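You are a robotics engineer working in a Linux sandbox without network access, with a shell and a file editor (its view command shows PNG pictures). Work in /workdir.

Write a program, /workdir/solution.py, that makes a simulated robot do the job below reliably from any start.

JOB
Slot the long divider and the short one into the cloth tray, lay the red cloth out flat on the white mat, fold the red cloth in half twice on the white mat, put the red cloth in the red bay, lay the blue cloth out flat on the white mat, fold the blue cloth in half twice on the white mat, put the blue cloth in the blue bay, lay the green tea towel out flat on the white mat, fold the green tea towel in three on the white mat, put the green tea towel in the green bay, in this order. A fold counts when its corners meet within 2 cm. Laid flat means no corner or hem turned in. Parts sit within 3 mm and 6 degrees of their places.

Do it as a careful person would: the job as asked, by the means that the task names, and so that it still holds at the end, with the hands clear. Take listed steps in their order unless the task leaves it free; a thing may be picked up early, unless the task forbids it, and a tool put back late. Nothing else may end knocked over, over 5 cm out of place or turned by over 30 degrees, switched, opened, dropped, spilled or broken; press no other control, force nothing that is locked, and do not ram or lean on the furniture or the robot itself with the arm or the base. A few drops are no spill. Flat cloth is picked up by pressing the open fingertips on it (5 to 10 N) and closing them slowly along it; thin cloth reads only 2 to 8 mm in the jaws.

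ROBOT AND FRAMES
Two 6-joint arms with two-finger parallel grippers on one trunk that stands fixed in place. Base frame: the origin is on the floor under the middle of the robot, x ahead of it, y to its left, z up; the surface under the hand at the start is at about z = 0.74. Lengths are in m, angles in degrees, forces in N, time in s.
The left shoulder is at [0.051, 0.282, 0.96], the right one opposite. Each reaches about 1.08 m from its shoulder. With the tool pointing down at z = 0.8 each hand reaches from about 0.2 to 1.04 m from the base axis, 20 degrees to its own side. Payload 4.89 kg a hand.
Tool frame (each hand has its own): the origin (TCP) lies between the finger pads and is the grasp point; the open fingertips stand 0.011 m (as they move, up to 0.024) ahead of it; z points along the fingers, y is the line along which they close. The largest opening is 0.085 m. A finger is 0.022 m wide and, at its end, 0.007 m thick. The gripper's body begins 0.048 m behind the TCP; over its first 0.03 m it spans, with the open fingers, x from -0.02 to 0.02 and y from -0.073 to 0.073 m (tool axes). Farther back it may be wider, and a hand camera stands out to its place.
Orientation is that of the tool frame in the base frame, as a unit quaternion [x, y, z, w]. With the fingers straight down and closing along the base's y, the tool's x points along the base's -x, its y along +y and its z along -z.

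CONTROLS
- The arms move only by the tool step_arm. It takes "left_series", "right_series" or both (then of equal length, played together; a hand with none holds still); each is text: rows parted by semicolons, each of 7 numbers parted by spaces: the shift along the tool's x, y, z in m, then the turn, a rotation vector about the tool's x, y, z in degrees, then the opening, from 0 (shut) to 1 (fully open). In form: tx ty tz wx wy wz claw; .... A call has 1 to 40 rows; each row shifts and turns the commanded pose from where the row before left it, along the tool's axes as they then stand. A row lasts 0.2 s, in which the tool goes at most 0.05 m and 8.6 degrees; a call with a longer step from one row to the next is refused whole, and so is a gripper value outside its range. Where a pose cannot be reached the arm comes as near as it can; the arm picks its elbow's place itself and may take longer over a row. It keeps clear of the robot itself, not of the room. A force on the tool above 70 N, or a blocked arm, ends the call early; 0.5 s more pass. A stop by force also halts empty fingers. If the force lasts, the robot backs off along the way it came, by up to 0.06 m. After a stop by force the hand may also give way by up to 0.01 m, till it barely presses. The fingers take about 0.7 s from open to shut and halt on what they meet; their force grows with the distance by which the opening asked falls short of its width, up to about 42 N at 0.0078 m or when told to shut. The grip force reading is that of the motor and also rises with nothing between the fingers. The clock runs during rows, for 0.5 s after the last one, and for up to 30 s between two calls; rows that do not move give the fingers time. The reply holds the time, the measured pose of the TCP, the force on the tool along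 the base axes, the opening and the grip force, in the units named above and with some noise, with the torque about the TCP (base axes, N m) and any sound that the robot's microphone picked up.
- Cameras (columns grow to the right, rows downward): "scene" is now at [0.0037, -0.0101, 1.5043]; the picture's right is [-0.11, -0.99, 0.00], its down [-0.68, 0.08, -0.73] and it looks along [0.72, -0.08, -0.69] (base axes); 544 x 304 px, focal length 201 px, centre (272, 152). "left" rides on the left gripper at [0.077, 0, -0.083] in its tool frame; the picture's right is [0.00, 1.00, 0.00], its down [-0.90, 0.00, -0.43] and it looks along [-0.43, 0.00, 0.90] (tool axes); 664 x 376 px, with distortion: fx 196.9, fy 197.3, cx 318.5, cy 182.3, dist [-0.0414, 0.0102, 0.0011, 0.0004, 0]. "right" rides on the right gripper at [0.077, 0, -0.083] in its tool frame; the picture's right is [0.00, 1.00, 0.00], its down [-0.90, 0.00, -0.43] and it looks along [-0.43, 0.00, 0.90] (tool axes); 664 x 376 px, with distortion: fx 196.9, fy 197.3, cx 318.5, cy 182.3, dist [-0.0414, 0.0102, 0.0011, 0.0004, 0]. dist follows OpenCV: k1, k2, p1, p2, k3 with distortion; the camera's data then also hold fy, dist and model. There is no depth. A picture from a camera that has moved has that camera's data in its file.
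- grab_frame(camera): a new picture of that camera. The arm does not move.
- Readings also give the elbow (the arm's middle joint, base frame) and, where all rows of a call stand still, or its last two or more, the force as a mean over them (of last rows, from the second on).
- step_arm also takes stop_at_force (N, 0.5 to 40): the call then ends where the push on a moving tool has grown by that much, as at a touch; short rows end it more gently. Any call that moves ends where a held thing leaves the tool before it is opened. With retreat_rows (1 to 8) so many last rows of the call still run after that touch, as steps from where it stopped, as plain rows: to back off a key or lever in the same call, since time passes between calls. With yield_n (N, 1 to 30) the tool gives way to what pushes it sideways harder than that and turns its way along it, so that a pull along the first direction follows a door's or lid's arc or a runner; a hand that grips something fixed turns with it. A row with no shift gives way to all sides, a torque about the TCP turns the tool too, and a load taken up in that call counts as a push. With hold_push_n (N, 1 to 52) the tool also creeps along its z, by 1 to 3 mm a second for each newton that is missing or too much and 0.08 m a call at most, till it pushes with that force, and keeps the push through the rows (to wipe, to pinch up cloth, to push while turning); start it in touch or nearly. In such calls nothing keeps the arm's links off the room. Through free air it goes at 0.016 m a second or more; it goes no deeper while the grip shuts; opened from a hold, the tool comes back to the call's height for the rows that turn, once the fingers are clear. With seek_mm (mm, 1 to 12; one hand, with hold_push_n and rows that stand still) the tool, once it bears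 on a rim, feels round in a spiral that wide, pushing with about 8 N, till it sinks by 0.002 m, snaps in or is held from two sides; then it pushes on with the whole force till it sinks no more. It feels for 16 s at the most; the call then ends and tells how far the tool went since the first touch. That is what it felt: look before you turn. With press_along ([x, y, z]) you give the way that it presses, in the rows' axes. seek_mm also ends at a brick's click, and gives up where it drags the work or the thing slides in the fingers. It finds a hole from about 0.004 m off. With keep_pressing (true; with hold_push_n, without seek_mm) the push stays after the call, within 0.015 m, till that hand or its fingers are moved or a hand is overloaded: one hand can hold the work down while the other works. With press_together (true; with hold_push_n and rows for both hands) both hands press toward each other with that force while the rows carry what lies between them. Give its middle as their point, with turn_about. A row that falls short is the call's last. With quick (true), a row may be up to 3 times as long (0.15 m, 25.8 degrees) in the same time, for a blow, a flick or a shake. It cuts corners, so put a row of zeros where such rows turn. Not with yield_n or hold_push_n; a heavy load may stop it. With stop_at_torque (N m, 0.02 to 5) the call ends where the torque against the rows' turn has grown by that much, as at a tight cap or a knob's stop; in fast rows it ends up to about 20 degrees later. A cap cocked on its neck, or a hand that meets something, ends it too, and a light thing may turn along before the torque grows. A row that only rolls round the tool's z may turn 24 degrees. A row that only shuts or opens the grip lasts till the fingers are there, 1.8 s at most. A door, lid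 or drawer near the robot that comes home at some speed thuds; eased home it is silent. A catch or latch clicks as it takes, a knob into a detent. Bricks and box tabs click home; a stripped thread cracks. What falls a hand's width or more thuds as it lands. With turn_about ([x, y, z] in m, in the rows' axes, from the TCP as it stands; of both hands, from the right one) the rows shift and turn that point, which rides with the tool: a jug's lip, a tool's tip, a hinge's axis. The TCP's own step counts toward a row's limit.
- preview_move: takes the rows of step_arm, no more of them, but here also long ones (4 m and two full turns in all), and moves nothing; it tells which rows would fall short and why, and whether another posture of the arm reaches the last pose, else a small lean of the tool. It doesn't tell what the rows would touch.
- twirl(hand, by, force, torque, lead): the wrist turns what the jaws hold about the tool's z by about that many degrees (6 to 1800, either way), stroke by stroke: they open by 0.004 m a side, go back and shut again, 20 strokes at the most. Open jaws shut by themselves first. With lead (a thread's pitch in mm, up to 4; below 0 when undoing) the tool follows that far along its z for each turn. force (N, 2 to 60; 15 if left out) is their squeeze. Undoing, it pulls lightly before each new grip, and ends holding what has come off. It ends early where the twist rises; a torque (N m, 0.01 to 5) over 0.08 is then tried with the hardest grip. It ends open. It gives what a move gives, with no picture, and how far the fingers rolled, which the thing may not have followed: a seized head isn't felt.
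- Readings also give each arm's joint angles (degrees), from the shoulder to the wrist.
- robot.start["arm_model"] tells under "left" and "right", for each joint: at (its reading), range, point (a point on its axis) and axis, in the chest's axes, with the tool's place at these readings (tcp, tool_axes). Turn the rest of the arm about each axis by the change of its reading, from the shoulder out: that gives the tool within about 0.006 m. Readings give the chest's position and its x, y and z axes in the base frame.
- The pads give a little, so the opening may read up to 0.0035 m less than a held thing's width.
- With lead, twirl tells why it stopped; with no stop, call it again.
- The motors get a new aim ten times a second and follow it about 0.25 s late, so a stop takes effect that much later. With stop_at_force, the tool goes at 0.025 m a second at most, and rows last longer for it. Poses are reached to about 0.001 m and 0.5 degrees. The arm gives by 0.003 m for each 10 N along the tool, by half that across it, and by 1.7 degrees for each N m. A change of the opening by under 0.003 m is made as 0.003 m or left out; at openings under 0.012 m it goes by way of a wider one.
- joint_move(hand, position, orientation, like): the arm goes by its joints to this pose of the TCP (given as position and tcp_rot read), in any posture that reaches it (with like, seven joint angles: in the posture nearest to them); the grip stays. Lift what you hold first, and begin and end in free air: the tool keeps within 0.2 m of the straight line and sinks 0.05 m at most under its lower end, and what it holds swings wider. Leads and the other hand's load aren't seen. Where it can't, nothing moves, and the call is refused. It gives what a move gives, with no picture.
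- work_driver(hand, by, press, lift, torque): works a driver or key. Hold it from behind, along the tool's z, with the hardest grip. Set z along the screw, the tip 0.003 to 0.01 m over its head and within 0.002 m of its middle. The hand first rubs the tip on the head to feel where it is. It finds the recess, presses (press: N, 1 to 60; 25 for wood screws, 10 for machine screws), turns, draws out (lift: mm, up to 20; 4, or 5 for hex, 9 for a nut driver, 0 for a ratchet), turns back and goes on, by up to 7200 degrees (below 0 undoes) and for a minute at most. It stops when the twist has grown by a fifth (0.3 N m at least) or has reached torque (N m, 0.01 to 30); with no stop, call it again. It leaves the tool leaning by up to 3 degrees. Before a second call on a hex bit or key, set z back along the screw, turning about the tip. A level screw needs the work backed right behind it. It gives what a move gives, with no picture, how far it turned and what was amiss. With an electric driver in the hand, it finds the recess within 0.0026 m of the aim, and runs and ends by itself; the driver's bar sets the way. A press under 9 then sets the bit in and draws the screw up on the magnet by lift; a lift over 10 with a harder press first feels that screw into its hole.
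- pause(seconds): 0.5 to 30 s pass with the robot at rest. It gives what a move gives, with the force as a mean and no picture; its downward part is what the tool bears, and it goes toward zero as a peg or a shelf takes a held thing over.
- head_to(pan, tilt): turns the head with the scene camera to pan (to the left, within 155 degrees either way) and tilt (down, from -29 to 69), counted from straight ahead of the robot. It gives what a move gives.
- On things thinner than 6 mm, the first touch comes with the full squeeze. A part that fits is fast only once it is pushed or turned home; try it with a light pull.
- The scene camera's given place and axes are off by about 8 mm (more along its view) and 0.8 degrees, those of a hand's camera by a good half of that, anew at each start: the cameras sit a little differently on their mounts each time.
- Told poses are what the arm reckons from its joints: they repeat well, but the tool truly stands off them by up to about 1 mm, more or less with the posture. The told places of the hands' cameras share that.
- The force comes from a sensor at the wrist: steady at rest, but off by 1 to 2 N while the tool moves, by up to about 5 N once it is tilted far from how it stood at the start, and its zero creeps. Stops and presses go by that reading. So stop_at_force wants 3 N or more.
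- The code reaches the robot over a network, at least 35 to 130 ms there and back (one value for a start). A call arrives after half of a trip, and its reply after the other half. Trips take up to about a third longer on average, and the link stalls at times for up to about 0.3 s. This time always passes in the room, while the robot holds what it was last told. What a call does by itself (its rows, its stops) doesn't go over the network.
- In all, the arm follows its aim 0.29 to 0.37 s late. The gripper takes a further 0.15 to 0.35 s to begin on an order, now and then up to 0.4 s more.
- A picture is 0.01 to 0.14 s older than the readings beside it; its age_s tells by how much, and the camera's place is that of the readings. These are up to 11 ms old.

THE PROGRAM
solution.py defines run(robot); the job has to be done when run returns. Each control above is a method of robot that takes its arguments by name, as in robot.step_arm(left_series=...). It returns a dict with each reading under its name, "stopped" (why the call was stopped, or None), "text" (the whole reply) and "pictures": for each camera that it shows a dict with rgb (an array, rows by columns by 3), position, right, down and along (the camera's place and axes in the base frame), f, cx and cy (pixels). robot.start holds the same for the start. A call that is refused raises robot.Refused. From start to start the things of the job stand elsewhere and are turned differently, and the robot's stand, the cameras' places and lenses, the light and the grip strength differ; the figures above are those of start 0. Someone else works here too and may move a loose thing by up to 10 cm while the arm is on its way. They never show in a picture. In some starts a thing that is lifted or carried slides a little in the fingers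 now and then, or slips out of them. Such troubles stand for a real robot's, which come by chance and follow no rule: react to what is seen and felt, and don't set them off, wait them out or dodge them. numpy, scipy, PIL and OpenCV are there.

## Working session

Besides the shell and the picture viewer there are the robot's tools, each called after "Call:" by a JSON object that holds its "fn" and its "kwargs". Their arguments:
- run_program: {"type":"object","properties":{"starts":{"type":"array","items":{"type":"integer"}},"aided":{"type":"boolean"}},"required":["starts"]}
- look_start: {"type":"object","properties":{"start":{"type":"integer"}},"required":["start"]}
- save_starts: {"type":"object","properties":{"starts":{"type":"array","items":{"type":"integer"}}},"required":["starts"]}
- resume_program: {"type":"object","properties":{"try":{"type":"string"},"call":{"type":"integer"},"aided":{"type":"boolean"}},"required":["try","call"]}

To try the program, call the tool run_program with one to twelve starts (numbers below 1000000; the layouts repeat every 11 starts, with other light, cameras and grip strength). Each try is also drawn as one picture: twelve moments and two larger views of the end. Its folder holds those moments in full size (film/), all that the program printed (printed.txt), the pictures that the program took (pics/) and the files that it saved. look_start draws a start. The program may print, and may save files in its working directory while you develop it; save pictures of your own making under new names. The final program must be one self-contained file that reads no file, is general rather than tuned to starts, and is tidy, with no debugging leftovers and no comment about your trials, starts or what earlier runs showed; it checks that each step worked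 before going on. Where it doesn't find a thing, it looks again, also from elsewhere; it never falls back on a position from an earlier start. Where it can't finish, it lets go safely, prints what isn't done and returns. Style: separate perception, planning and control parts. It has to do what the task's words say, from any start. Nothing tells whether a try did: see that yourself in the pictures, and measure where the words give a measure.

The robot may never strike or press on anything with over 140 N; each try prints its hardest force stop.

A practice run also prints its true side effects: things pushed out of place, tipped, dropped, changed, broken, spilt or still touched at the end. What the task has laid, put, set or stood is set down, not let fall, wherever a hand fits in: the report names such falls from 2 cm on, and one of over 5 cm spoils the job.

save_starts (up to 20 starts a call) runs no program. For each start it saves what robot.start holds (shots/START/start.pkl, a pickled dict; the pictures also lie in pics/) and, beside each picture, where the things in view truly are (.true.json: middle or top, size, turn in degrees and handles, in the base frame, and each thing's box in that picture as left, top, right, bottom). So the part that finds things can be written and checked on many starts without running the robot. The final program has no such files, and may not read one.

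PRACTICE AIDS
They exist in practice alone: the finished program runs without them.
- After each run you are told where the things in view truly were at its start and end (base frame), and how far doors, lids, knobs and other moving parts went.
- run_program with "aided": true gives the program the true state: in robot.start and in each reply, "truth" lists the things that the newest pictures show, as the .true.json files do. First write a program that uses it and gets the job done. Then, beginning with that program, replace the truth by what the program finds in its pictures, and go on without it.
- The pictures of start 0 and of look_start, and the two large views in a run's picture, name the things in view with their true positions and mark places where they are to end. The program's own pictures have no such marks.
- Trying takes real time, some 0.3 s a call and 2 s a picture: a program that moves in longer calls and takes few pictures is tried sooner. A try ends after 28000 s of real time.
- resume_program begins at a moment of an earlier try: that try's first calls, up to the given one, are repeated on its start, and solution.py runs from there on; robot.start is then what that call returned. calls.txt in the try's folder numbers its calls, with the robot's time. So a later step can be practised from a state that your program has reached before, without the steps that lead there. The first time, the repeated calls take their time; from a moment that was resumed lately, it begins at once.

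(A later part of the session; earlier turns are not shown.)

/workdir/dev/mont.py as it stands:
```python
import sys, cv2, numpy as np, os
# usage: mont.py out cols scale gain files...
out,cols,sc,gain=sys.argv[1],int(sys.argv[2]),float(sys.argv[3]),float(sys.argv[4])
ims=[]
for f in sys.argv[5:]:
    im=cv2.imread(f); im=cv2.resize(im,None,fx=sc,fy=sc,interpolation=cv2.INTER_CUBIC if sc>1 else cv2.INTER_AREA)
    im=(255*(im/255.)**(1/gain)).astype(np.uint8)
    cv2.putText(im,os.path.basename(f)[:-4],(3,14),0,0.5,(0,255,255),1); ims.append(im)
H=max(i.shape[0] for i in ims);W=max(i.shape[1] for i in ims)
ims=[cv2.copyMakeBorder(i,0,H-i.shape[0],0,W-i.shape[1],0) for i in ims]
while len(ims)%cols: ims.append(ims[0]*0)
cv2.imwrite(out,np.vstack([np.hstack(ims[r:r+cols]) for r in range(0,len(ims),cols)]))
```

View /workdir/v/a.png

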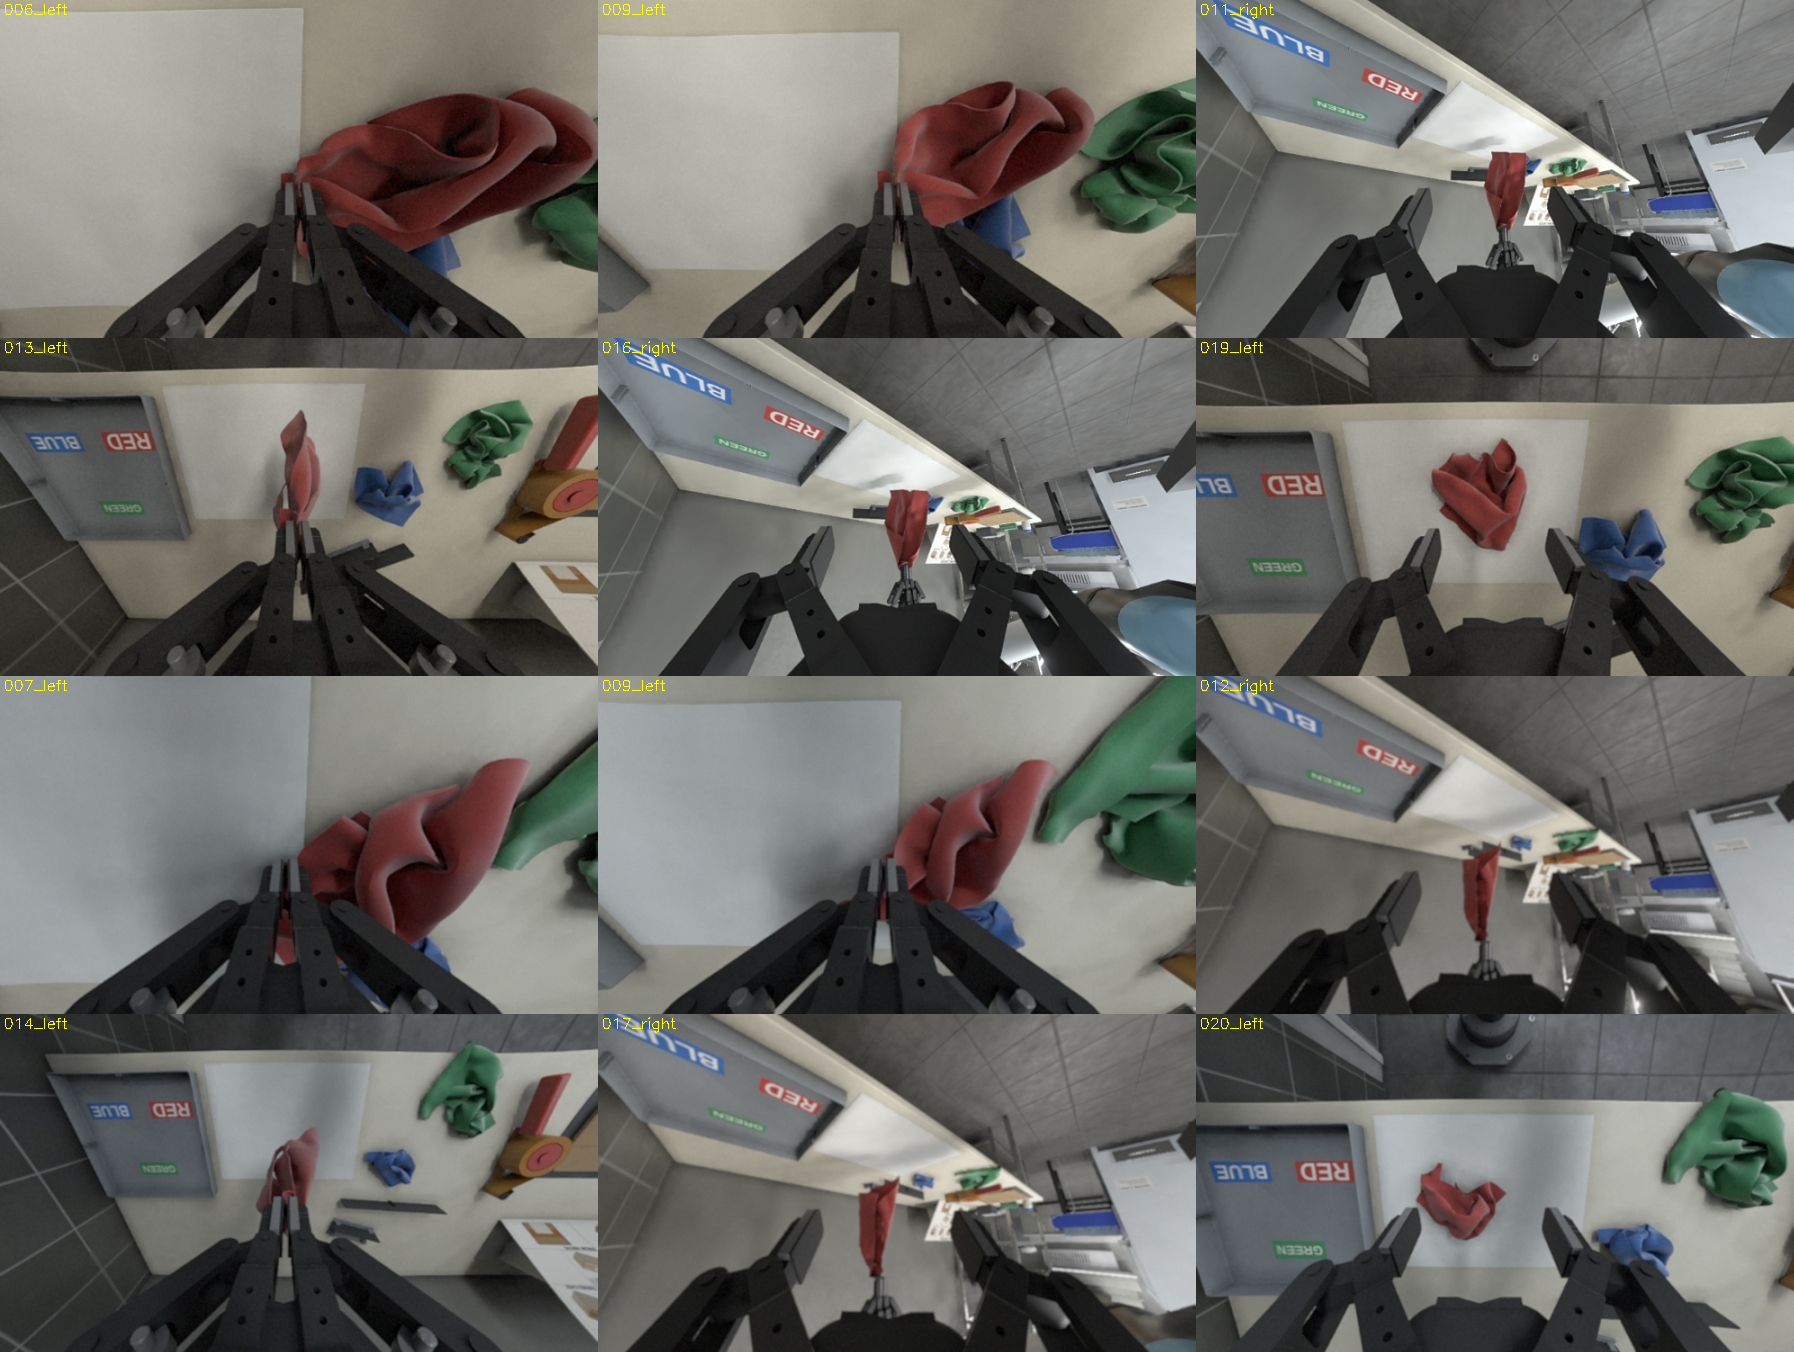

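```bash
cd /workdir; cat > dev/p0_head.py <<'EOF'
"""Slots two dividers into a tray, then spreads, folds and stows three cloths with a two-armed robot.

The file has five parts: geometry, perception, planning, control and the job itself.
Lengths are in metres and angles in degrees, in the robot's base frame.
"""
import itertools
from dataclasses import dataclass

import cv2
import numpy as np
from scipy import ndimage, optimize
from scipy.spatial.transform import Rotation

SIDES = ("left", "right")
UP = np.array([0.0, 0.0, 1.0])
MAX_OPENING = 0.085


class Setback(Exception):
    """A step did not work; it may be tried again."""

EOF
cat > dev/p1_geom.py <<'EOF'

# ======================================================================================
# Geometry
# ======================================================================================

def unit(v):
    v = np.asarray(v, float)
    return v / (np.linalg.norm(v, axis=-1, keepdims=True) + 1e-12)


def length(v):
    return float(np.linalg.norm(v))


def at_height(xy, z):
    return np.array([xy[0], xy[1], z], float)


def heading(angle):
    """The level unit vector at this angle from the base's x axis."""
    return np.array([np.cos(np.radians(angle)), np.sin(np.radians(angle)), 0.0])


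def bearing(v):
    return float(np.degrees(np.arctan2(v[1], v[0])))


def wrap(angle, period=360.0):
    return (angle + period / 2) % period - period / 2


def left_of(v):
    """A plane vector turned by a quarter turn anticlockwise."""
    return np.array([-v[1], v[0]])


def turn(axis, angle):
    return Rotation.from_rotvec(unit(axis) * angle, degrees=True).as_matrix()


def tool_down(yaw=0.0, pitch=0.0, roll=0.0):
    """Fingers down with the camera behind them as seen along yaw; pitch swings the fingers ahead, roll to the left."""
    return Rotation.from_euler("ZYX", [yaw, -pitch, roll], degrees=True).as_matrix() @ np.diag([-1.0, 1.0, -1.0])


@dataclass
class Pose:
    p: np.ndarray
    R: np.ndarray

    def __matmul__(self, other):
        if isinstance(other, Pose):
            return Pose(self.p + self.R @ other.p, self.R @ other.R)
        return np.asarray(other, float) @ self.R.T + self.p

    def inverse(self):
        return Pose(-self.R.T @ self.p, self.R.T)

    def shifted(self, shift):
        return Pose(self.p + shift, self.R)

    def raised(self, height):
        return self.shifted(height * UP)

    def backed(self, distance):
        return self.shifted(-distance * self.R[:, 2])

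    def angle_to(self, other):
        return float(np.degrees(np.arccos(np.clip((np.trace(self.R.T @ other.R) - 1) / 2, -1, 1))))

    def towards(self, other, share):
        spin = Rotation.from_matrix(self.R.T @ other.R).as_rotvec()
        return Pose(self.p + share * (other.p - self.p), self.R @ Rotation.from_rotvec(share * spin).as_matrix())


@dataclass
class Posture:
    """How an arm stands: the reach it has to spare, its wrist angles and a hull of balls round its links."""
    slack: float
    wrist_bend: float
    wrist_roll: float
    balls: np.ndarray
    radii: np.ndarray


class ArmModel:
    """Closed-form posture of a six-joint arm with three parallel middle axes, elbow up."""

    HAND_BALLS = np.array([[0, 0, -0.25, 0.048], [0, 0, -0.20, 0.045], [0, 0, -0.15, 0.045], [0, 0, -0.10, 0.042],
                           [0.075, 0, -0.10, 0.03], [0, 0.035, -0.055, 0.025], [0, -0.035, -0.055, 0.025],
                           [0, 0, -0.01, 0.02]])

    def __init__(self, model, chest):
        points, axes = np.array(model["point"]) + chest, np.array(model["axis"])
        across = unit(axes[1])

        def in_plane(v):
            return length(v - across * (v @ across))

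        self.base = points[0]
        self.upper = in_plane(points[3] - points[1])
        self.fore = in_plane(points[4] - points[3])
        self.offset = float((points[5] - self.base) @ across)
        self.wrist = abs(float((points[6] - points[5]) @ axes[5]))
        self.hand = abs(float((np.array(model["tcp"]) + chest - points[5]) @ axes[6]))

    def posture(self, pose):
        axis = pose.R[:, 2]
        centre = pose.p - self.hand * axis
        out = (centre - self.base)[:2]
        swing = np.arctan2(out[1], out[0]) - np.arcsin(np.clip(self.offset / max(length(out), 1e-6), -1, 1))
        ahead = np.array([np.cos(swing), np.sin(swing), 0.0])
        across = np.array([-ahead[1], ahead[0], 0.0])
        link = np.cross(axis, across)
        bend = float(np.degrees(np.arcsin(min(1.0, length(link)))))
        link = unit(link)
        knuckle = centre - self.wrist * link
        forearm_end = knuckle - self.offset * across
        r, z = (forearm_end - self.base) @ ahead, forearm_end[2] - self.base[2]
        span = np.hypot(r, z)
        lift = np.arctan2(z, r) + np.arccos(
            np.clip((self.upper ** 2 + span ** 2 - self.fore ** 2) / (2 * self.upper * span), -1, 1))
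        elbow = self.base + self.upper * (np.cos(lift) * ahead + np.sin(lift) * UP)
        roll = np.degrees(np.arctan2(np.cross(link, pose.R[:, 0]) @ axis, -link @ pose.R[:, 0]))
        balls = np.vstack([np.linspace(self.base, elbow, 5) + self.offset * across,
                           np.linspace(elbow, forearm_end, 6), knuckle, pose @ self.HAND_BALLS[:, :3]])
        radii = np.r_[[0.075] * 5, 0.075, [0.05] * 4, 0.068, 0.06, self.HAND_BALLS[:, 3]]
        slack = min(self.upper + self.fore - span, span - 0.22)
        return Posture(float(slack), bend, float(roll), balls, radii)


def gap_between(a, b):
    """The free distance between two arms' postures."""
    apart = np.linalg.norm(a.balls[:, None] - b.balls[None], axis=2)
    return float((apart - a.radii[:, None] - b.radii[None]).min())

EOF
cat > dev/p2_cam.py <<'EOF'

# ======================================================================================
# Perception
# ======================================================================================

class Picture:
    """A picture with its camera model; mount corrects the told place of the camera in its own axes."""

    def __init__(self, data, mount=None):
        self.rgb = np.asarray(data["rgb"])
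        axes = np.array([data["right"], data["down"], data["along"]], float).T
        self.told = Pose(np.array(data["position"], float), Rotation.from_matrix(axes).as_matrix())
        self.pose = self.told if mount is None else self.told @ mount
        self.focal = np.array([data["f"], data.get("fy", data["f"])], float)
        self.centre = np.array([data["cx"], data["cy"]], float)
        self.dist = np.array(data.get("dist", [0.0] * 5), float)

    def _distort(self, q):
        k1, k2, p1, p2, k3 = self.dist
        x, y = q[..., 0], q[..., 1]
        r2 = np.minimum(x * x + y * y, 5.0)
        gain = 1 + r2 * (k1 + r2 * (k2 + r2 * k3))
        return np.stack([x * gain + 2 * p1 * x * y + p2 * (r2 + 2 * x * x),
                         y * gain + p1 * (r2 + 2 * y * y) + 2 * p2 * x * y], -1)

    def project(self, points, pose=None):
        pose = pose or self.pose
        local = (np.asarray(points, float) - pose.p) @ pose.R
        return self._distort(local[..., :2] / np.maximum(local[..., 2:], 1e-4)) * self.focal + self.centre

    def rays(self, pixels):
        seen = (np.asarray(pixels, float) - self.centre) / self.focal
        q = seen.copy()
        for _ in range(12):
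            q += seen - self._distort(q)
        return unit(np.concatenate([q, np.ones_like(q[..., :1])], -1)) @ self.pose.R.T

    def on_plane(self, pixels, z):
        rays = self.rays(pixels)
        return self.pose.p + rays * ((z - self.pose.p[2]) / np.minimum(rays[..., 2:], -1e-3))

    def sample(self, image, points, outside=0.0):
        """The values of an image of this picture's size where these points (rows by columns by 3) show."""
        px = self.project(points).astype(np.float32)
        return cv2.remap(image.astype(np.float32), px[..., 0], px[..., 1], cv2.INTER_LINEAR,
                         borderMode=cv2.BORDER_CONSTANT, borderValue=(outside,) * 4)


class Grid:
    """A square raster on a level plane; rows run along x and columns along y."""

    def __init__(self, centre, half, cell):
        self.cell = cell
        self.count = int(round(2 * half / cell))
        self.origin = np.asarray(centre[:2], float) - half

    def points(self, z):
        x, y = np.meshgrid(np.arange(self.count), np.arange(self.count), indexing="ij")
        return np.stack([self.origin[0] + x * self.cell, self.origin[1] + y * self.cell, np.full(x.shape, z)], -1)

    def to_world(self, pixels):
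        return self.origin + np.asarray(pixels, float)[..., ::-1] * self.cell

    def to_pixels(self, xy):
        return ((np.asarray(xy, float)[..., :2] - self.origin) / self.cell)[..., ::-1]


def colour_score(rgb, colour):
    """How strongly each pixel shows red, green or blue; above 1 it counts as that colour."""
    r, g, b = np.moveaxis(cv2.GaussianBlur(rgb.astype(np.float32), (0, 0), 0.7), -1, 0)
    if colour == "red":
        return (r - np.maximum(g, b) - 1.5 * np.maximum(g - b - 0.06 * r, 0)) / (r + 25) / 0.2
    if colour == "green":
        return (g - np.maximum(r, 0.5 * (r + b)) - 2 * np.maximum(b - g, 0)) / (g + 25) / 0.17
    return (b - 0.5 * (r + g) - 2 * np.maximum(g - b, 0)) / (b + 25) / 0.22

EOF
cat > dev/p4_ctl.py <<'EOF'

# ======================================================================================
# Control
# ======================================================================================

ROW_SHIFT, ROW_TURN, ROW_TIME, MAX_ROWS = 0.048, 8.4, 0.2, 40


class Hands:
    """The two arms: turns poses into rows, plays them and keeps the newest readings."""

    def __init__(self, robot):
        self.robot = robot
        self.state = dict(robot.start)
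        self.claw = {s: min(1.0, self.opening(s) / MAX_OPENING) for s in SIDES}
        self.mount = {s: None for s in SIDES}

    def pose(self, side):
        return Pose(np.array(self.state[side + "_position"], float),
                    Rotation.from_quat(self.state[side + "_tcp_rot"]).as_matrix())

    def opening(self, side):
        return float(self.state[side + "_opening"])

    def force(self, side):
        return np.array(self.state[side + "_force"], float)

    def call(self, control, **arguments):
        try:
            reply = getattr(self.robot, control)(**arguments)
        except self.robot.Refused as refusal:
            raise Setback(f"the robot refused a move: {refusal}") from None
        self.state.update(reply)
        return reply

    def look(self, camera):
        return Picture(self.call("grab_frame", camera=camera)["pictures"][camera], self.mount.get(camera))

    def wait(self, seconds):
        self.call("pause", seconds=seconds)

    def play(self, tracks, **options):
        """Plays, for each hand, a list of (pose, claw) with one entry a row; returns why it stopped, or None."""
        rows = {}
        for side, track in tracks.items():
            here, rows[side] = self.pose(side), []
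            for pose, claw in track:
                step = here.inverse() @ pose
                spin = Rotation.from_matrix(step.R).as_rotvec(degrees=True)
                rows[side].append(" ".join(f"{v:.5f}" for v in (*step.p, *spin, np.clip(claw, 0, 1))))
                here = pose
        count = len(next(iter(rows.values())))
        for first in range(0, count, MAX_ROWS):
            series = {side + "_series": "; ".join(r[first:first + MAX_ROWS]) for side, r in rows.items()}
            reply = self.call("step_arm", **series, **options)
            for side, track in tracks.items():
                self.claw[side] = track[min(first + MAX_ROWS, count) - 1][1]
            if reply["stopped"]:
                return reply["stopped"]
        return None

    def move(self, *legs, **options):
        """Moves through legs; each is a dict of a pose and a claw ("left", "left_claw", ...), "speed" or "rows"."""
        sides = [s for s in SIDES if any(s in leg or s + "_claw" in leg for leg in legs)]
        here = {s: (self.pose(s), self.claw[s]) for s in sides}
        tracks = {s: [] for s in sides}
        stride = 2.9 if options.get("quick") else 1.0
        for leg in legs:
            goal = {s: (leg.get(s, here[s][0]), leg.get(s + "_claw", here[s][1])) for s in sides}
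            shift = min(ROW_SHIFT * stride, leg.get("speed", 1.0) * ROW_TIME)
            count = max(leg.get("rows", 1), *(int(np.ceil(max(
                length(goal[s][0].p - here[s][0].p) / shift,
                here[s][0].angle_to(goal[s][0]) / (ROW_TURN * stride)))) for s in sides))
            for s in sides:
                (a, claw_a), (b, claw_b) = here[s], goal[s]
                tracks[s] += [(a.towards(b, k / count), claw_a + (claw_b - claw_a) * k / count)
                              for k in range(1, count + 1)]
            here = goal
        return self.play(tracks, **options)

EOF
cat > dev/dbg.py <<'EOF'

# ---- development only ----
import time, pickle, traceback
np.set_printoptions(precision=3,suppress=True,linewidth=200)
_LOG=[None]; _N=[0]; _T0=time.time(); _H=[None]
def log(*a):
    if _LOG[0] is None: _LOG[0]=open('log.txt','w')
    print(*a,file=_LOG[0],flush=True)
_call0=Hands.call
def _call(self,control,**k):
    _H[0]=self
    t=time.time(); c=self.state['clock']; r=_call0(self,control,**k); _N[0]+=1
    s=self.state
    extra=[l for l in r['text'].split('\n') if not l.startswith(('clock','left_','right_','chest','head','left joints','right joints','taken','hardest','stops so'))]
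    log(f"[{_N[0]}] {control} {k.get('camera','')} {time.time()-t:.0f}s t={s['clock']}",
        *[f"{h[0]}:{np.array(s[h+'_position'])} o={s[h+'_opening']} F={s[h+'_force']}" for h in SIDES if h+'_series' in k],' | '.join(extra)[:230])
    if control=='grab_frame':
        d=dict(r['pictures'][k['camera']]); rgb=d.pop('rgb')
        cv2.imwrite(f"g{_N[0]:04d}_{k['camera']}.png",rgb[...,::-1])
        m=self.mount.get(k['camera'])
        pickle.dump(dict(cam=d,truth=r.get('truth'),mount=None if m is None else (m.p,m.R),state={a:b for a,b in s.items() if a.startswith(SIDES)}),open(f"g{_N[0]:04d}_{k['camera']}.pkl",'wb'))
    return r
Hands.call=_call
def truth(name):
    for t in _H[0].state.get('truth') or []:
        if t['name'].startswith(name) and 'bay' not in t['name'].replace(name,'') and 'gun' not in t['name']: return t
def show(name,tag=''):
    t=truth(name)
    if t is None: return
    c=np.array(t['own_corners']); log('    *',tag,name,'open',t['lies_open'],c.tolist(),'sides',np.linalg.norm(c-np.roll(c,-1,0),axis=1),'top',t['top_z'])
    return c
EOF
cat > dev/load.py <<'EOF'
import sys, os, pickle, json, glob
PARTS=sorted(glob.glob('/workdir/dev/p[0-9]*.py'))
for f in PARTS: exec(compile(open(f).read(),f,'exec'))
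np.set_printoptions(precision=3,suppress=True,linewidth=200)
def start(i): return pickle.load(open(f'/workdir/shots/{i}/start.pkl','rb'))
def shot(path,mount=True):
    path=path.rsplit('.',1)[0]
    d=pickle.load(open(path+'.pkl','rb')); d['cam']['rgb']=cv2.imread(path+'.png')[...,::-1].copy()
    p=Picture(d['cam'],Pose(*d['mount']) if mount and d.get('mount') is not None else None); p.truth={t['name']:t for t in d['truth'] or []}; p.state=d['state']; p.name=path
    return p
def tile(ims,cols):
    H=max(i.shape[0] for i in ims);W=max(i.shape[1] for i in ims)
    ims=[cv2.copyMakeBorder(i,0,H-i.shape[0]+2,0,W-i.shape[1]+2,0) for i in ims]
    while len(ims)%cols: ims.append(ims[0]*0)
    return np.vstack([np.hstack(ims[r:r+cols]) for r in range(0,len(ims),cols)])
EOF
cat > dev/t2.py <<'EOF'
exec(open('/workdir/dev/load.py').read())
s=start(5)
for h in SIDES:
    A=ArmModel(s['arm_model'][h],np.array(s['chest position'])); print(vars(A))
    P=A.posture(Pose(np.array(s[h+'_position']),Rotation.from_quat(s[h+'_tcp_rot']).as_matrix())); print(P.slack,P.wrist_bend,P.wrist_roll,P.balls[5],s[h+'_elbow'],s[h+'_joint angles'])
ims=[]
for i in range(11):
  for h in ['left']:
    p=Picture(start(i)['pictures'][h]); im=p.rgb.copy()
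    for c,col in (('red',(255,255,0)),('green',(255,0,255)),('blue',(0,255,255))):
        m=(colour_score(p.rgb,c)>1).astype(np.uint8)
        cs,_=cv2.findContours(m,cv2.RETR_LIST,cv2.CHAIN_APPROX_NONE); cv2.drawContours(im,cs,-1,col,1)
    ims.append(im[40:300,100:560,::-1])
cv2.imwrite('v/a.png',tile(ims,4))
EOF
python3 dev/t2.py
```

```text
{'base': array([0.06, 0.42, 0.96]), 'upper': 0.42495676499723173, 'fore': 0.39205648015176386, 'offset': -0.1340441569284811, 'wrist': 0.10003390999999996, 'hand': 0.24202549999999987}
0.2685419242681998 90.0 -7.508181855032307 [0.174 0.435 1.369] [0.175, 0.4281, 1.369] [-7.5, 15.8, 0.0, 95.8, 111.5, 90.0, -7.6]
{'base': array([ 0.06, -0.42,  0.96]), 'upper': 0.4250329606550519, 'fore': 0.39202821258743953, 'offset': 0.13400529712009795, 'wrist': 0.09999289, 'hand': 0.24207921999999998}
0.2710840960470108 89.99569795209902 -2.0942328050722807 [ 0.163 -0.416  1.372] [0.1632, -0.4091, 1.3721] [2.2, 14.0, 0.0, 96.3, 110.2, 90.0, 2.1]
```

View /workdir/v/a.png

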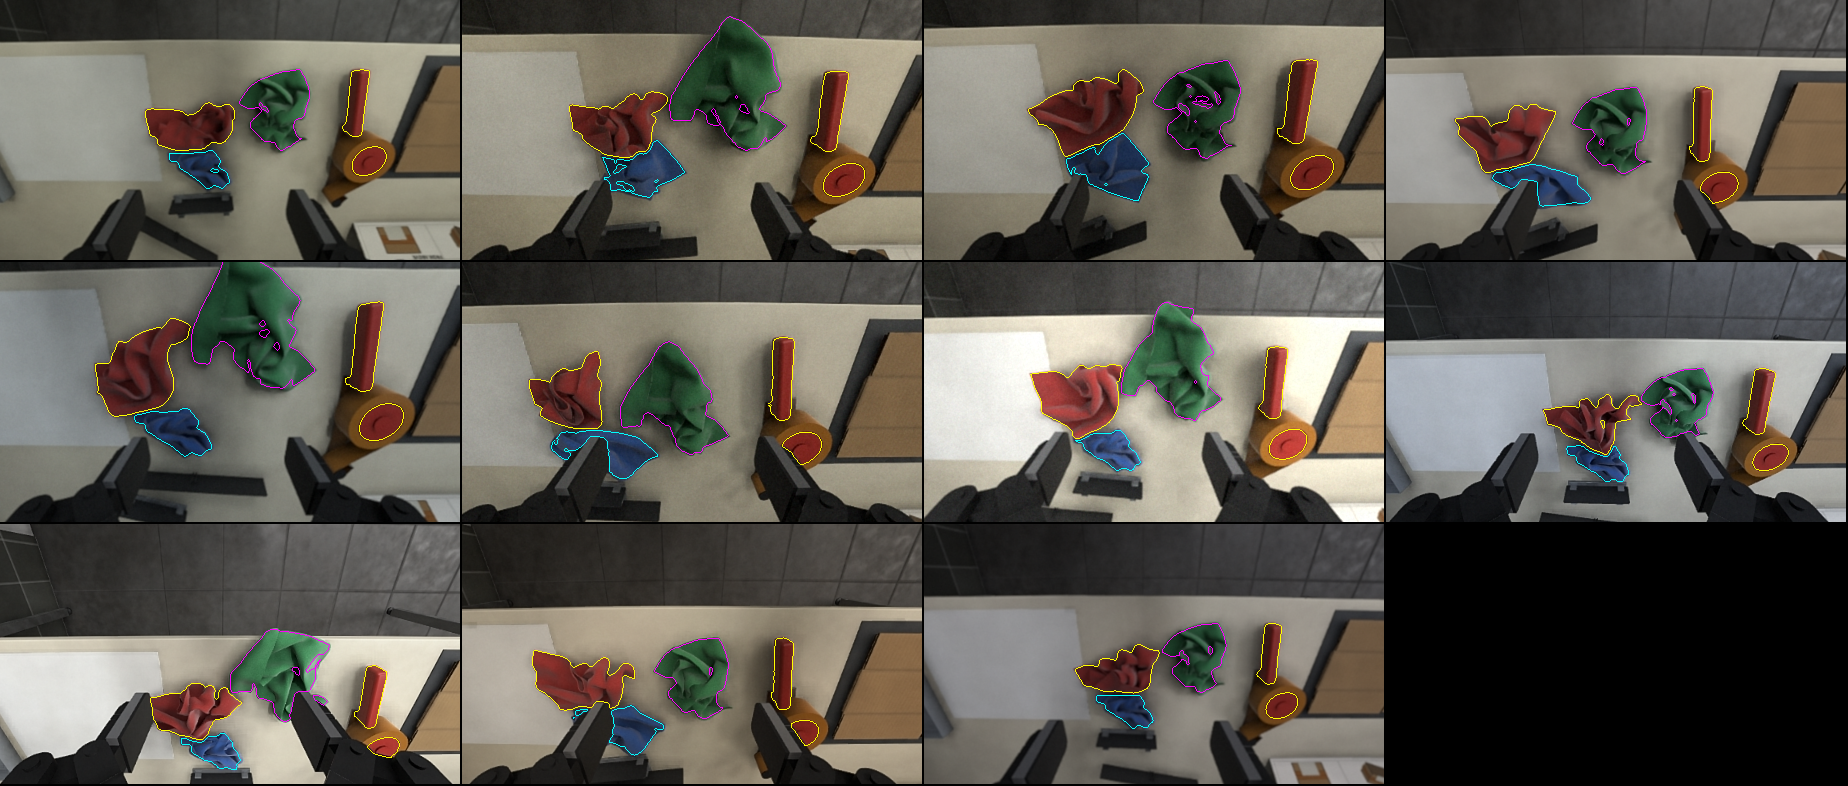

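```bash
cd /workdir; cat > dev/build.sh <<'EOF'
#!/bin/bash
# usage: build.sh [extra files]; the parts first, then the extras
cd /workdir; cat dev/p[0-9]*.py "$@" > solution.py; python3 -m py_compile solution.py && wc -l solution.py
EOF
chmod +x dev/build.sh; cat > dev/x2.py <<'EOF'

def pinch(H,spots,op=0.4,push=7):
    H.move({**{s:P.raised(0.07) for s,P in spots.items()},**{s+'_claw':op for s in spots}},{s:P.raised(0.028) for s,P in spots.items()})
    H.move({**{s+'_claw':op for s in spots},'rows':3},{**{s+'_claw':0 for s in spots},'rows':6},{'rows':2},hold_push_n=push)
def run(robot):
    H=Hands(robot); _H[0]=H
    N='red cloth'
    my=truth('white mat')['top'][1]
    t=truth(N); c=np.array(t['own_corners'][2]); m=np.array(t['centre'])
    d=unit((m-c)[:2])
    H.move(dict(right=Pose(np.array([0.5,my-0.22,0.98]),tool_down(35,60))))
    pinch(H,{'left':Pose(at_height(c[:2]+0.016*d,0.742),tool_down(0))})
    P=H.pose('left')
    top=Pose(np.array([0.72,my+0.06,1.14]),tool_down(-25,45))
    H.move(dict(left=P.raised(0.05),speed=0.08),dict(left=top,speed=0.15),dict(rows=3))
    H.look('right'); show(N,'hang')
    for k,dv in enumerate([np.array([0,0,0.07]),np.array([0,0.06,0]),np.array([0.06,0,0])]):
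        legs=[]
        for i in range(4): legs+=[dict(left=top.shifted(dv)),dict(left=top.shifted(-dv))]
        H.move(*legs,dict(left=top),dict(rows=1),quick=True); show(N,'shaken%d'%k)
        H.wait(1.5); H.look('right'); c=show(N,'shaken%d'%k)
    H.wait(2); c=show(N)
    k=min((1,3),key=lambda k:c[k][2]); q=c[k]
    G=Pose(q+[0,0,0.012],tool_down(35,70)); G=G.backed(-0.0)
    H.move(dict(right=G.backed(0.1),right_claw=0.7),dict(right=G.backed(0.005),speed=0.1)); show(N)
    H.look('right')
    H.move(dict(right_claw=0,rows=4),dict(rows=2)); show(N,'gripped')
    L=0.19
    def pair(x,z,pitch=30): return dict(left=Pose(np.array([x,my+L/2,z]),tool_down(-15,pitch)),right=Pose(np.array([x,my-L/2,z]),tool_down(15,pitch)))
    H.move(dict(**pair(0.72,1.02),speed=0.12),dict(rows=3)); show(N,'pair'); H.look('scene'); H.look('left')
    H.move(dict(**pair(0.60,1.02),speed=0.12),dict(**pair(0.60,0.98),speed=0.12),dict(**pair(0.76,0.82),speed=0.12),dict(**pair(0.86,0.772),speed=0.1)); show(N,'laid')
    H.move(dict(left_claw=0.4,right_claw=0.4,rows=3),dict(rows=2),dict(**pair(0.86,0.85)),dict(left=Pose(np.array([0.6,my+0.3,1.0]),tool_down(0,0)),right=Pose(np.array([0.74,my,0.98]),tool_down(0,0)),right_claw=1))
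    H.look('right'); show(N,'end')
EOF
dev/build.sh dev/dbg.py dev/x2.py
```

```text
377 solution.py
```

Call:
{"fn": "run_program", "kwargs": {"starts": [4,8,0,3], "aided": true}}

```text
start 4: the program ran to its end; ended at 55 s after 24 calls; force stops 0; side effects: none; picture: runs/004_start4/film.png
truly, at the start (base frame, m): long divider middle [0.964, 0.29, 0.765], turned -94.0 degrees; short divider middle [1.058, 0.19, 0.771], turned -108.0 degrees; red cloth middle [0.724, 0.211, 0.756], its own corners [[0.654, 0.31, 0.741], [0.669, 0.197, 0.744], [0.707, 0.13, 0.743], [0.776, 0.168, 0.741]], 29% lying open; white mat top [0.74, -0.03, 0.742], turned -90.0 degrees; red bay top [0.692, -0.32, 0.744], turned -90.0 degrees; blue cloth middle [0.834, 0.261, 0.757], its own corners [[0.847, 0.238, 0.741], [0.8, 0.185, 0.749], [0.885, 0.293, 0.766], [0.883, 0.297, 0.741]], 18% lying open; blue bay top [0.692, -0.48, 0.744], turned -90.0 degrees; green tea towel middle [0.668, 0.404, 0.755], its own corners [[0.723, 0.518, 0.741], [0.706, 0.408, 0.741], [0.713, 0.331, 0.745], [0.593, 0.381, 0.741]], 30% lying open; green bay top [0.851, -0.4, 0.744], turned -90.0 degrees; red tape gun middle [0.764, 0.604, 0.769], turned 10.0 degrees; cloth tray middle [0.77, -0.4, 0.757], turned -90.0 degrees
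truly, at the end (base frame, m): long divider middle [0.964, 0.29, 0.765], turned -94.0 degrees; short divider middle [1.058, 0.19, 0.771], turned -108.0 degrees; red cloth middle [0.797, -0.026, 0.746], its own corners [[0.666, -0.135, 0.743], [0.856, -0.124, 0.765], [0.863, 0.046, 0.766], [0.737, 0.004, 0.743]], 75% lying open; white mat top [0.74, -0.03, 0.742], turned -90.0 degrees; red bay top [0.692, -0.32, 0.744], turned -90.0 degrees; blue cloth middle [0.834, 0.261, 0.757], its own corners [[0.847, 0.238, 0.741], [0.799, 0.185, 0.75], [0.885, 0.293, 0.765], [0.883, 0.298, 0.741]], 18% lying open; blue bay top [0.692, -0.48, 0.744], turned -90.0 degrees; green tea towel middle [0.668, 0.404, 0.755], its own corners [[0.723, 0.518, 0.741], [0.706, 0.408, 0.741], [0.713, 0.331, 0.745], [0.593, 0.381, 0.741]], 30% lying open; green bay top [0.851, -0.4, 0.744], turned -90.0 degrees; cloth tray middle [0.77, -0.4, 0.757], turned -90.0 degrees

start 8: the program ran to its end; ended at 66 s after 24 calls; force stops 0; side effects: none; picture: runs/004_start8/film.png
truly, at the start (base frame, m): long divider middle [1.109, 0.263, 0.765], turned -86.0 degrees; short divider middle [0.933, 0.28, 0.771], turned -90.0 degrees; red cloth middle [0.724, 0.215, 0.757], its own corners [[0.718, 0.293, 0.741], [0.666, 0.246, 0.746], [0.695, 0.102, 0.743], [0.747, 0.192, 0.786]], 32% lying open; white mat top [0.74, -0.03, 0.742], turned -90.0 degrees; red bay top [0.692, -0.32, 0.744], turned -90.0 degrees; blue cloth middle [0.834, 0.261, 0.757], its own corners [[0.847, 0.238, 0.741], [0.799, 0.185, 0.75], [0.886, 0.293, 0.766], [0.883, 0.297, 0.741]], 18% lying open; blue bay top [0.692, -0.48, 0.744], turned -90.0 degrees; green tea towel middle [0.651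, 0.398, 0.754], its own corners [[0.726, 0.495, 0.741], [0.696, 0.396, 0.741], [0.686, 0.339, 0.741], [0.591, 0.402, 0.741]], 31% lying open; green bay top [0.851, -0.4, 0.744], turned -90.0 degrees
truly, at the end (base frame, m): long divider middle [1.109, 0.263, 0.765], turned -86.0 degrees; short divider middle [0.933, 0.28, 0.771], turned -90.0 degrees; red cloth middle [0.844, -0.088, 0.745], its own corners [[0.722, -0.214, 0.745], [0.904, -0.14, 0.747], [0.879, 0.064, 0.766], [0.958, -0.151, 0.742]], 59% lying open; white mat top [0.74, -0.03, 0.742], turned -90.0 degrees; red bay top [0.692, -0.32, 0.744], turned -90.0 degrees; blue cloth middle [0.834, 0.261, 0.757], its own corners [[0.847, 0.238, 0.741], [0.799, 0.185, 0.75], [0.885, 0.293, 0.765], [0.883, 0.297, 0.741]], 18% lying open; blue bay top [0.692, -0.48, 0.744], turned -90.0 degrees; green tea towel middle [0.651, 0.398, 0.754], its own corners [[0.726, 0.495, 0.741], [0.696, 0.396, 0.741], [0.686, 0.339, 0.741], [0.591, 0.402, 0.741]], 31% lying open; green bay top [0.851, -0.4, 0.744], turned -90.0 degrees; divider stand middle [0.955, 0.28, 0.751], turned -90.0 degrees; cloth tray middle [0.77, -0.4, 0.757], turned -90.0 degrees

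start 0: the program ran to its end; ended at 52 s after 24 calls; force stops 0; side effects: none; picture: runs/004_start0/film.png
truly, at the start (base frame, m): long divider middle [1.071, 0.129, 0.765], turned 50.0 degrees; short divider middle [0.936, 0.209, 0.771], turned -85.0 degrees; red cloth middle [0.74, 0.204, 0.755], its own corners [[0.727, 0.285, 0.741], [0.707, 0.188, 0.753], [0.7, 0.096, 0.743], [0.718, 0.15, 0.743]], 27% lying open; white mat top [0.74, -0.08, 0.742], turned -90.0 degrees; red bay top [0.692, -0.37, 0.744], turned -90.0 degrees; blue cloth middle [0.834, 0.211, 0.757], its own corners [[0.847, 0.188, 0.741], [0.799, 0.135, 0.75], [0.886, 0.243, 0.766], [0.883, 0.247, 0.741]], 18% lying open; blue bay top [0.692, -0.53, 0.744], turned -90.0 degrees; green tea towel middle [0.708, 0.374, 0.757], its own corners [[0.766, 0.448, 0.751], [0.744, 0.371, 0.741], [0.687, 0.29, 0.745], [0.659, 0.414, 0.741]], 21% lying open; green bay top [0.851, -0.45, 0.744], turned -90.0 degrees; divider stand middle [0.958, 0.21, 0.751], turned -85.0 degrees; cloth tray middle [0.77, -0.45, 0.757], turned -90.0 degrees; red tape gun middle [0.764, 0.554, 0.769], turned 10.0 degrees
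truly, at the end (base frame, m): long divider middle [1.071, 0.129, 0.765], turned 50.0 degrees; short divider middle [0.936, 0.209, 0.771], turned -85.0 degrees; red cloth middle [0.853, -0.131, 0.746], its own corners [[0.734, -0.26, 0.743], [0.923, -0.185, 0.748], [0.865, 0.012, 0.757], [0.96, -0.189, 0.743]], 55% lying open; white mat top [0.74, -0.08, 0.742], turned -90.0 degrees; red bay top [0.692, -0.37, 0.744], turned -90.0 degrees; blue cloth middle [0.834, 0.211, 0.757], its own corners [[0.847, 0.188, 0.741], [0.8, 0.134, 0.75], [0.885, 0.243, 0.766], [0.883, 0.248, 0.741]], 18% lying open; blue bay top [0.692, -0.53, 0.744], turned -90.0 degrees; green tea towel middle [0.708, 0.374, 0.757], its own corners [[0.766, 0.448, 0.751], [0.744, 0.371, 0.741], [0.687, 0.29, 0.745], [0.659, 0.414, 0.741]], 21% lying open; green bay top [0.851, -0.45, 0.744], turned -90.0 degrees; divider stand middle [0.958, 0.21, 0.751], turned -85.0 degrees; cloth tray middle [0.77, -0.45, 0.757], turned -90.0 degrees

start 3: the program ran to its end; ended at 63 s after 24 calls; force stops 0; side effects: none; picture: runs/004_start3/film.png
truly, at the start (base frame, m): long divider middle [1.009, 0.194, 0.771], turned -65.0 degrees; short divider middle [0.969, 0.175, 0.771], turned -65.0 degrees; red cloth middle [0.712, 0.169, 0.758], its own corners [[0.68, 0.255, 0.741], [0.686, 0.144, 0.749], [0.688, 0.086, 0.743], [0.794, 0.113, 0.741]], 29% lying open; white mat top [0.74, -0.08, 0.742], turned -90.0 degrees; red bay top [0.692, -0.37, 0.744], turned -90.0 degrees; blue cloth middle [0.818, 0.21, 0.755], its own corners [[0.849, 0.194, 0.741], [0.799, 0.12, 0.764], [0.832, 0.149, 0.747], [0.861, 0.31, 0.741]], 31% lying open; blue bay top [0.692, -0.53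, 0.744], turned -90.0 degrees; green tea towel middle [0.708, 0.374, 0.757], its own corners [[0.766, 0.448, 0.751], [0.744, 0.371, 0.741], [0.687, 0.29, 0.745], [0.659, 0.414, 0.741]], 21% lying open; red tape gun middle [0.764, 0.554, 0.769], turned 10.0 degrees
truly, at the end (base frame, m): long divider middle [1.009, 0.194, 0.771], turned -65.0 degrees; short divider middle [0.969, 0.175, 0.771], turned -65.0 degrees; red cloth middle [0.851, -0.032, 0.752], its own corners [[0.728, -0.079, 0.744], [0.892, -0.165, 0.757], [0.859, 0.006, 0.762], [0.844, -0.011, 0.743]], 43% lying open; white mat top [0.74, -0.08, 0.742], turned -90.0 degrees; red bay top [0.692, -0.37, 0.744], turned -90.0 degrees; blue cloth middle [0.818, 0.21, 0.755], its own corners [[0.849, 0.194, 0.741], [0.799, 0.12, 0.764], [0.832, 0.149, 0.747], [0.861, 0.31, 0.741]], 31% lying open; blue bay top [0.692, -0.53, 0.744], turned -90.0 degrees; green tea towel middle [0.708, 0.374, 0.757], its own corners [[0.766, 0.448, 0.751], [0.744, 0.371, 0.741], [0.687, 0.29, 0.745], [0.659, 0.414, 0.741]], 21% lying open; green bay top [0.851, -0.45, 0.744], turned -90.0 degrees; divider stand middle [0.989, 0.185, 0.751], turned -65.0 degrees; cloth tray middle [0.77, -0.45, 0.757], turned -90.0 degrees
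```

```bash
cd /workdir; cut -c1-330 runs/004_start4/log.txt; grep -h '\*' runs/004_start{8,0,3}/log.txt | sed 's/\[\[.*\]\]//'
```

```text
[1] step_arm  2s t=2.7 r:[ 0.5  -0.25  0.98] o=0.0851 F=[4.6, -1.2, -1.3] 
[2] step_arm  3s t=4.8 l:[0.71  0.145 0.77 ] o=0.0343 F=[-0.4, -0.4, 0.8] 
[3] step_arm  23s t=13.1 l:[0.711 0.146 0.769] o=0.0046 F=[0.3, 0.2, 6.2] 
[4] step_arm  17s t=17.6 l:[0.721 0.029 1.137] o=0.0018 F=[-0.5, -0.8, -1.5] 
[5] grab_frame right 2s t=17.6 
    * hang red cloth open 0.15 [[0.787, 0.023, 0.806], [0.69, 0.026, 0.911], [0.736, 0.021, 1.113], [0.734, 0.045, 0.926]] sides [0.143 0.207 0.189 0.133] top 1.136
[6] step_arm  16s t=21.8 l:[0.719 0.03  1.14 ] o=0.0018 F=[-1.2, -1.8, -2.3] 
    * shaken0 red cloth open 0.14 [[0.795, 0.022, 0.809], [0.684, 0.01, 0.915], [0.734, 0.021, 1.117], [0.74, 0.061, 0.933]] sides [0.154 0.208 0.188 0.141] top 1.139
[7] pause  6s t=23.8 
[8] grab_frame right 1s t=23.8 
    * shaken0 red cloth open 0.13 [[0.789, 0.022, 0.809], [0.695, 0.002, 0.915], [0.735, 0.022, 1.118], [0.744, 0.061, 0.933]] sides [0.143 0.208 0.189 0.138] top 1.14
[9] step_arm  8s t=26.6 l:[0.72  0.03  1.141] o=0.0018 F=[-0.5, -1.5, -2.3] 
    * shaken1 red cloth open 0.12 [[0.777, 0.057, 0.81], [0.696, 0.041, 0.913], [0.736, 0.02, 1.118], [0.744, 0.092, 0.944]] sides [0.132 0.21  0.188 0.142] top 1.14
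[10] pause  6s t=28.7 
[11] grab_frame right 1s t=28.7 
    * shaken1 red cloth open 0.13 [[0.788, 0.051, 0.81], [0.704, 0.015, 0.912], [0.736, 0.021, 1.118], [0.747, 0.074, 0.938]] sides [0.137 0.209 0.188 0.136] top 1.14
[12] step_arm  9s t=31.5 l:[0.72 0.03 1.14] o=0.0018 F=[-0.8, -1.3, -1.6] 
    * shaken2 red cloth open 0.13 [[0.795, 0.017, 0.811], [0.734, -0.007, 0.91], [0.735, 0.021, 1.118], [0.77, 0.068, 0.937]] sides [0.119 0.21  0.19  0.138] top 1.139
[13] pause  6s t=33.5 
[14] grab_frame right 1s t=33.5 
    * shaken2 red cloth open 0.13 [[0.79, 0.022, 0.808], [0.701, 0.001, 0.913], [0.736, 0.021, 1.117], [0.743, 0.059, 0.932]] sides [0.139 0.208 0.189 0.138] top 1.139
[15] pause  7s t=36.2 
    *  red cloth open 0.13 [[0.79, 0.021, 0.808], [0.702, 0.001, 0.913], [0.736, 0.021, 1.117], [0.745, 0.061, 0.933]] sides [0.138 0.208 0.189 0.139] top 1.139
[16] step_arm  7s t=38.9 r:[ 0.697 -0.001  0.926] o=0.0595 F=[6.1, -1.7, -1.2] 
    *  red cloth open 0.13 [[0.789, 0.02, 0.808], [0.702, 0.001, 0.912], [0.735, 0.02, 1.117], [0.744, 0.061, 0.933]] sides [0.137 0.209 0.189 0.139] top 1.139
[17] grab_frame right 1s t=38.9 
[18] step_arm  8s t=41.8 r:[ 0.697 -0.001  0.926] o=0.0018 F=[6.2, -1.9, -0.9] 
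    * gripped red cloth open 0.13 [[0.79, 0.018, 0.808], [0.705, 0.005, 0.91], [0.735, 0.021, 1.117], [0.749, 0.055, 0.932]] sides [0.133 0.21  0.189 0.136] top 1.139
[19] step_arm  9s t=44.5 l:[0.72  0.065 1.02 ] o=0.0018 F=[-0.4, -1.6, -0.7] r:[ 0.72  -0.125  1.02 ] o=0.0018 F=[2.7, 0.0, 0.1] 
    * pair red cloth open 0.13 [[0.741, -0.143, 0.775], [0.719, -0.125, 1.001], [0.725, 0.064, 0.996], [0.814, 0.018, 0.81]] sides [0.228 0.189 0.211 0.18 ] top 1.019
[20] grab_frame scene 1s t=44.5 
[21] grab_frame left 1s t=44.5 
[22] step_arm  16s t=50.2 l:[0.859 0.064 0.771] o=0.0018 F=[-1.3, -0.5, -1.1] r:[ 0.86  -0.125  0.772] o=0.0018 F=[2.0, -0.7, 1.7] 
    * laid red cloth open 0.73 [[0.666, -0.136, 0.743], [0.858, -0.125, 0.752], [0.864, 0.062, 0.747], [0.737, 0.004, 0.743]] sides [0.193 0.187 0.14  0.157] top 0.771
[23] step_arm  7s t=54.7 l:[0.6  0.27 1.  ] o=0.0343 F=[0.2, -1.1, 0.1] r:[ 0.74 -0.03  0.98] o=0.0851 F=[0.6, -0.6, 0.3] 
[24] grab_frame right 1s t=54.7 
    * end red cloth open 0.75 [[0.666, -0.135, 0.743], [0.856, -0.124, 0.765], [0.863, 0.046, 0.766], [0.737, 0.004, 0.743]] sides [0.192 0.17  0.135 0.156] top 0.773
    * hang red cloth open 0.14  sides [0.136 0.213 0.211 0.172] top 1.131
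    * shaken0 red cloth open 0.14  sides [0.126 0.214 0.213 0.17 ] top 1.135
    * shaken0 red cloth open 0.15  sides [0.131 0.215 0.213 0.165] top 1.135
    * shaken1 red cloth open 0.13  sides [0.125 0.214 0.209 0.14 ] top 1.135
    * shaken1 red cloth open 0.14  sides [0.131 0.215 0.211 0.166] top 1.135
    * shaken2 red cloth open 0.13  sides [0.119 0.218 0.214 0.14 ] top 1.135
    * shaken2 red cloth open 0.13  sides [0.124 0.215 0.211 0.154] top 1.135
    *  red cloth open 0.14  sides [0.123 0.216 0.211 0.152] top 1.135
    *  red cloth open 0.13  sides [0.121 0.215 0.211 0.151] top 1.135
    * gripped red cloth open 0.09  sides [0.113 0.216 0.21  0.136] top 1.135
    * pair red cloth open 0.2  sides [0.193 0.185 0.195 0.222] top 1.042
    * laid red cloth open 0.42  sides [0.169 0.181 0.191 0.154] top 0.797
    * end red cloth open 0.59  sides [0.196 0.206 0.23  0.244] top 0.766
    * hang red cloth open 0.14  sides [0.138 0.204 0.187 0.171] top 1.142
    * shaken0 red cloth open 0.14  sides [0.146 0.203 0.189 0.184] top 1.146
    * shaken0 red cloth open 0.13  sides [0.133 0.202 0.184 0.166] top 1.146
    * shaken1 red cloth open 0.14  sides [0.142 0.201 0.186 0.173] top 1.146
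    * shaken1 red cloth open 0.13  sides [0.139 0.203 0.188 0.171] top 1.146
    * shaken2 red cloth open 0.14  sides [0.132 0.208 0.191 0.161] top 1.146
    * shaken2 red cloth open 0.13  sides [0.128 0.203 0.185 0.156] top 1.146
    *  red cloth open 0.13  sides [0.134 0.204 0.186 0.164] top 1.146
    *  red cloth open 0.13  sides [0.134 0.203 0.185 0.164] top 1.146
    * gripped red cloth open 0.13  sides [0.133 0.205 0.186 0.161] top 1.146
    * pair red cloth open 0.17  sides [0.193 0.192 0.198 0.227] top 1.052
    * laid red cloth open 0.4  sides [0.144 0.193 0.199 0.151] top 0.803
    * end red cloth open 0.55  sides [0.203 0.206 0.223 0.237] top 0.766
    * hang red cloth open 0.12  sides [0.049 0.179 0.057 0.165] top 1.152
    * shaken0 red cloth open 0.11  sides [0.05  0.18  0.058 0.165] top 1.154
    * shaken0 red cloth open 0.12  sides [0.051 0.18  0.056 0.163] top 1.154
    * shaken1 red cloth open 0.13  sides [0.042 0.185 0.057 0.16 ] top 1.155
    * shaken1 red cloth open 0.11  sides [0.05  0.181 0.057 0.158] top 1.155
    * shaken2 red cloth open 0.12  sides [0.054 0.183 0.058 0.156] top 1.155
    * shaken2 red cloth open 0.11  sides [0.052 0.182 0.061 0.155] top 1.155
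    *  red cloth open 0.11  sides [0.052 0.182 0.061 0.154] top 1.155
    *  red cloth open 0.11  sides [0.052 0.183 0.061 0.156] top 1.155
    * gripped red cloth open 0.11  sides [0.043 0.186 0.061 0.156] top 1.155
    * pair red cloth open 0.15  sides [0.215 0.179 0.089 0.138] top 1.03
    * laid red cloth open 0.41  sides [0.168 0.182 0.034 0.129] top 0.787
    * end red cloth open 0.43  sides [0.186 0.174 0.03  0.134] top 0.793
```

```bash
cd /workdir; python3 dev/mont.py v/a.png 4 0.72 1.3 $(for s in 4 8 0 3; do echo runs/004_start$s/g0014_right.png runs/004_start$s/g0017_right.png runs/004_start$s/g0021_left.png runs/004_start$s/g0024_right.png; done); tail -8 runs/004_start8/log.txt | cut -c1-300
```

```text
    * pair red cloth open 0.2 [[0.721, -0.179, 0.812], [0.725, -0.123, 0.997], [0.73, 0.062, 0.996], [0.705, -0.129, 1.028]] sides [0.193 0.185 0.195 0.222] top 1.042
[20] grab_frame scene 1s t=54.8 
[21] grab_frame left 1s t=54.8 
[22] step_arm  12s t=60.3 l:[0.86  0.062 0.772] o=0.0017 F=[-0.5, 0.5, 0.4] r:[ 0.86  -0.124  0.773] o=0.0023 F=[-0.6, 0.1, 4.4] 
    * laid red cloth open 0.42 [[0.723, -0.214, 0.746], [0.865, -0.122, 0.751], [0.87, 0.059, 0.748], [0.845, -0.127, 0.781]] sides [0.169 0.181 0.191 0.154] top 0.797
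[23] step_arm  9s t=65.6 l:[0.6  0.27 1.  ] o=0.0337 F=[0.4, 0.0, -0.5] r:[ 0.74  -0.03   0.978] o=0.0851 F=[1.1, 0.5, -0.5] 
[24] grab_frame right 1s t=65.6 
    * end red cloth open 0.59 [[0.722, -0.214, 0.745], [0.904, -0.14, 0.747], [0.879, 0.064, 0.766], [0.958, -0.151, 0.742]] sides [0.196 0.206 0.23  0.244] top 0.766
```

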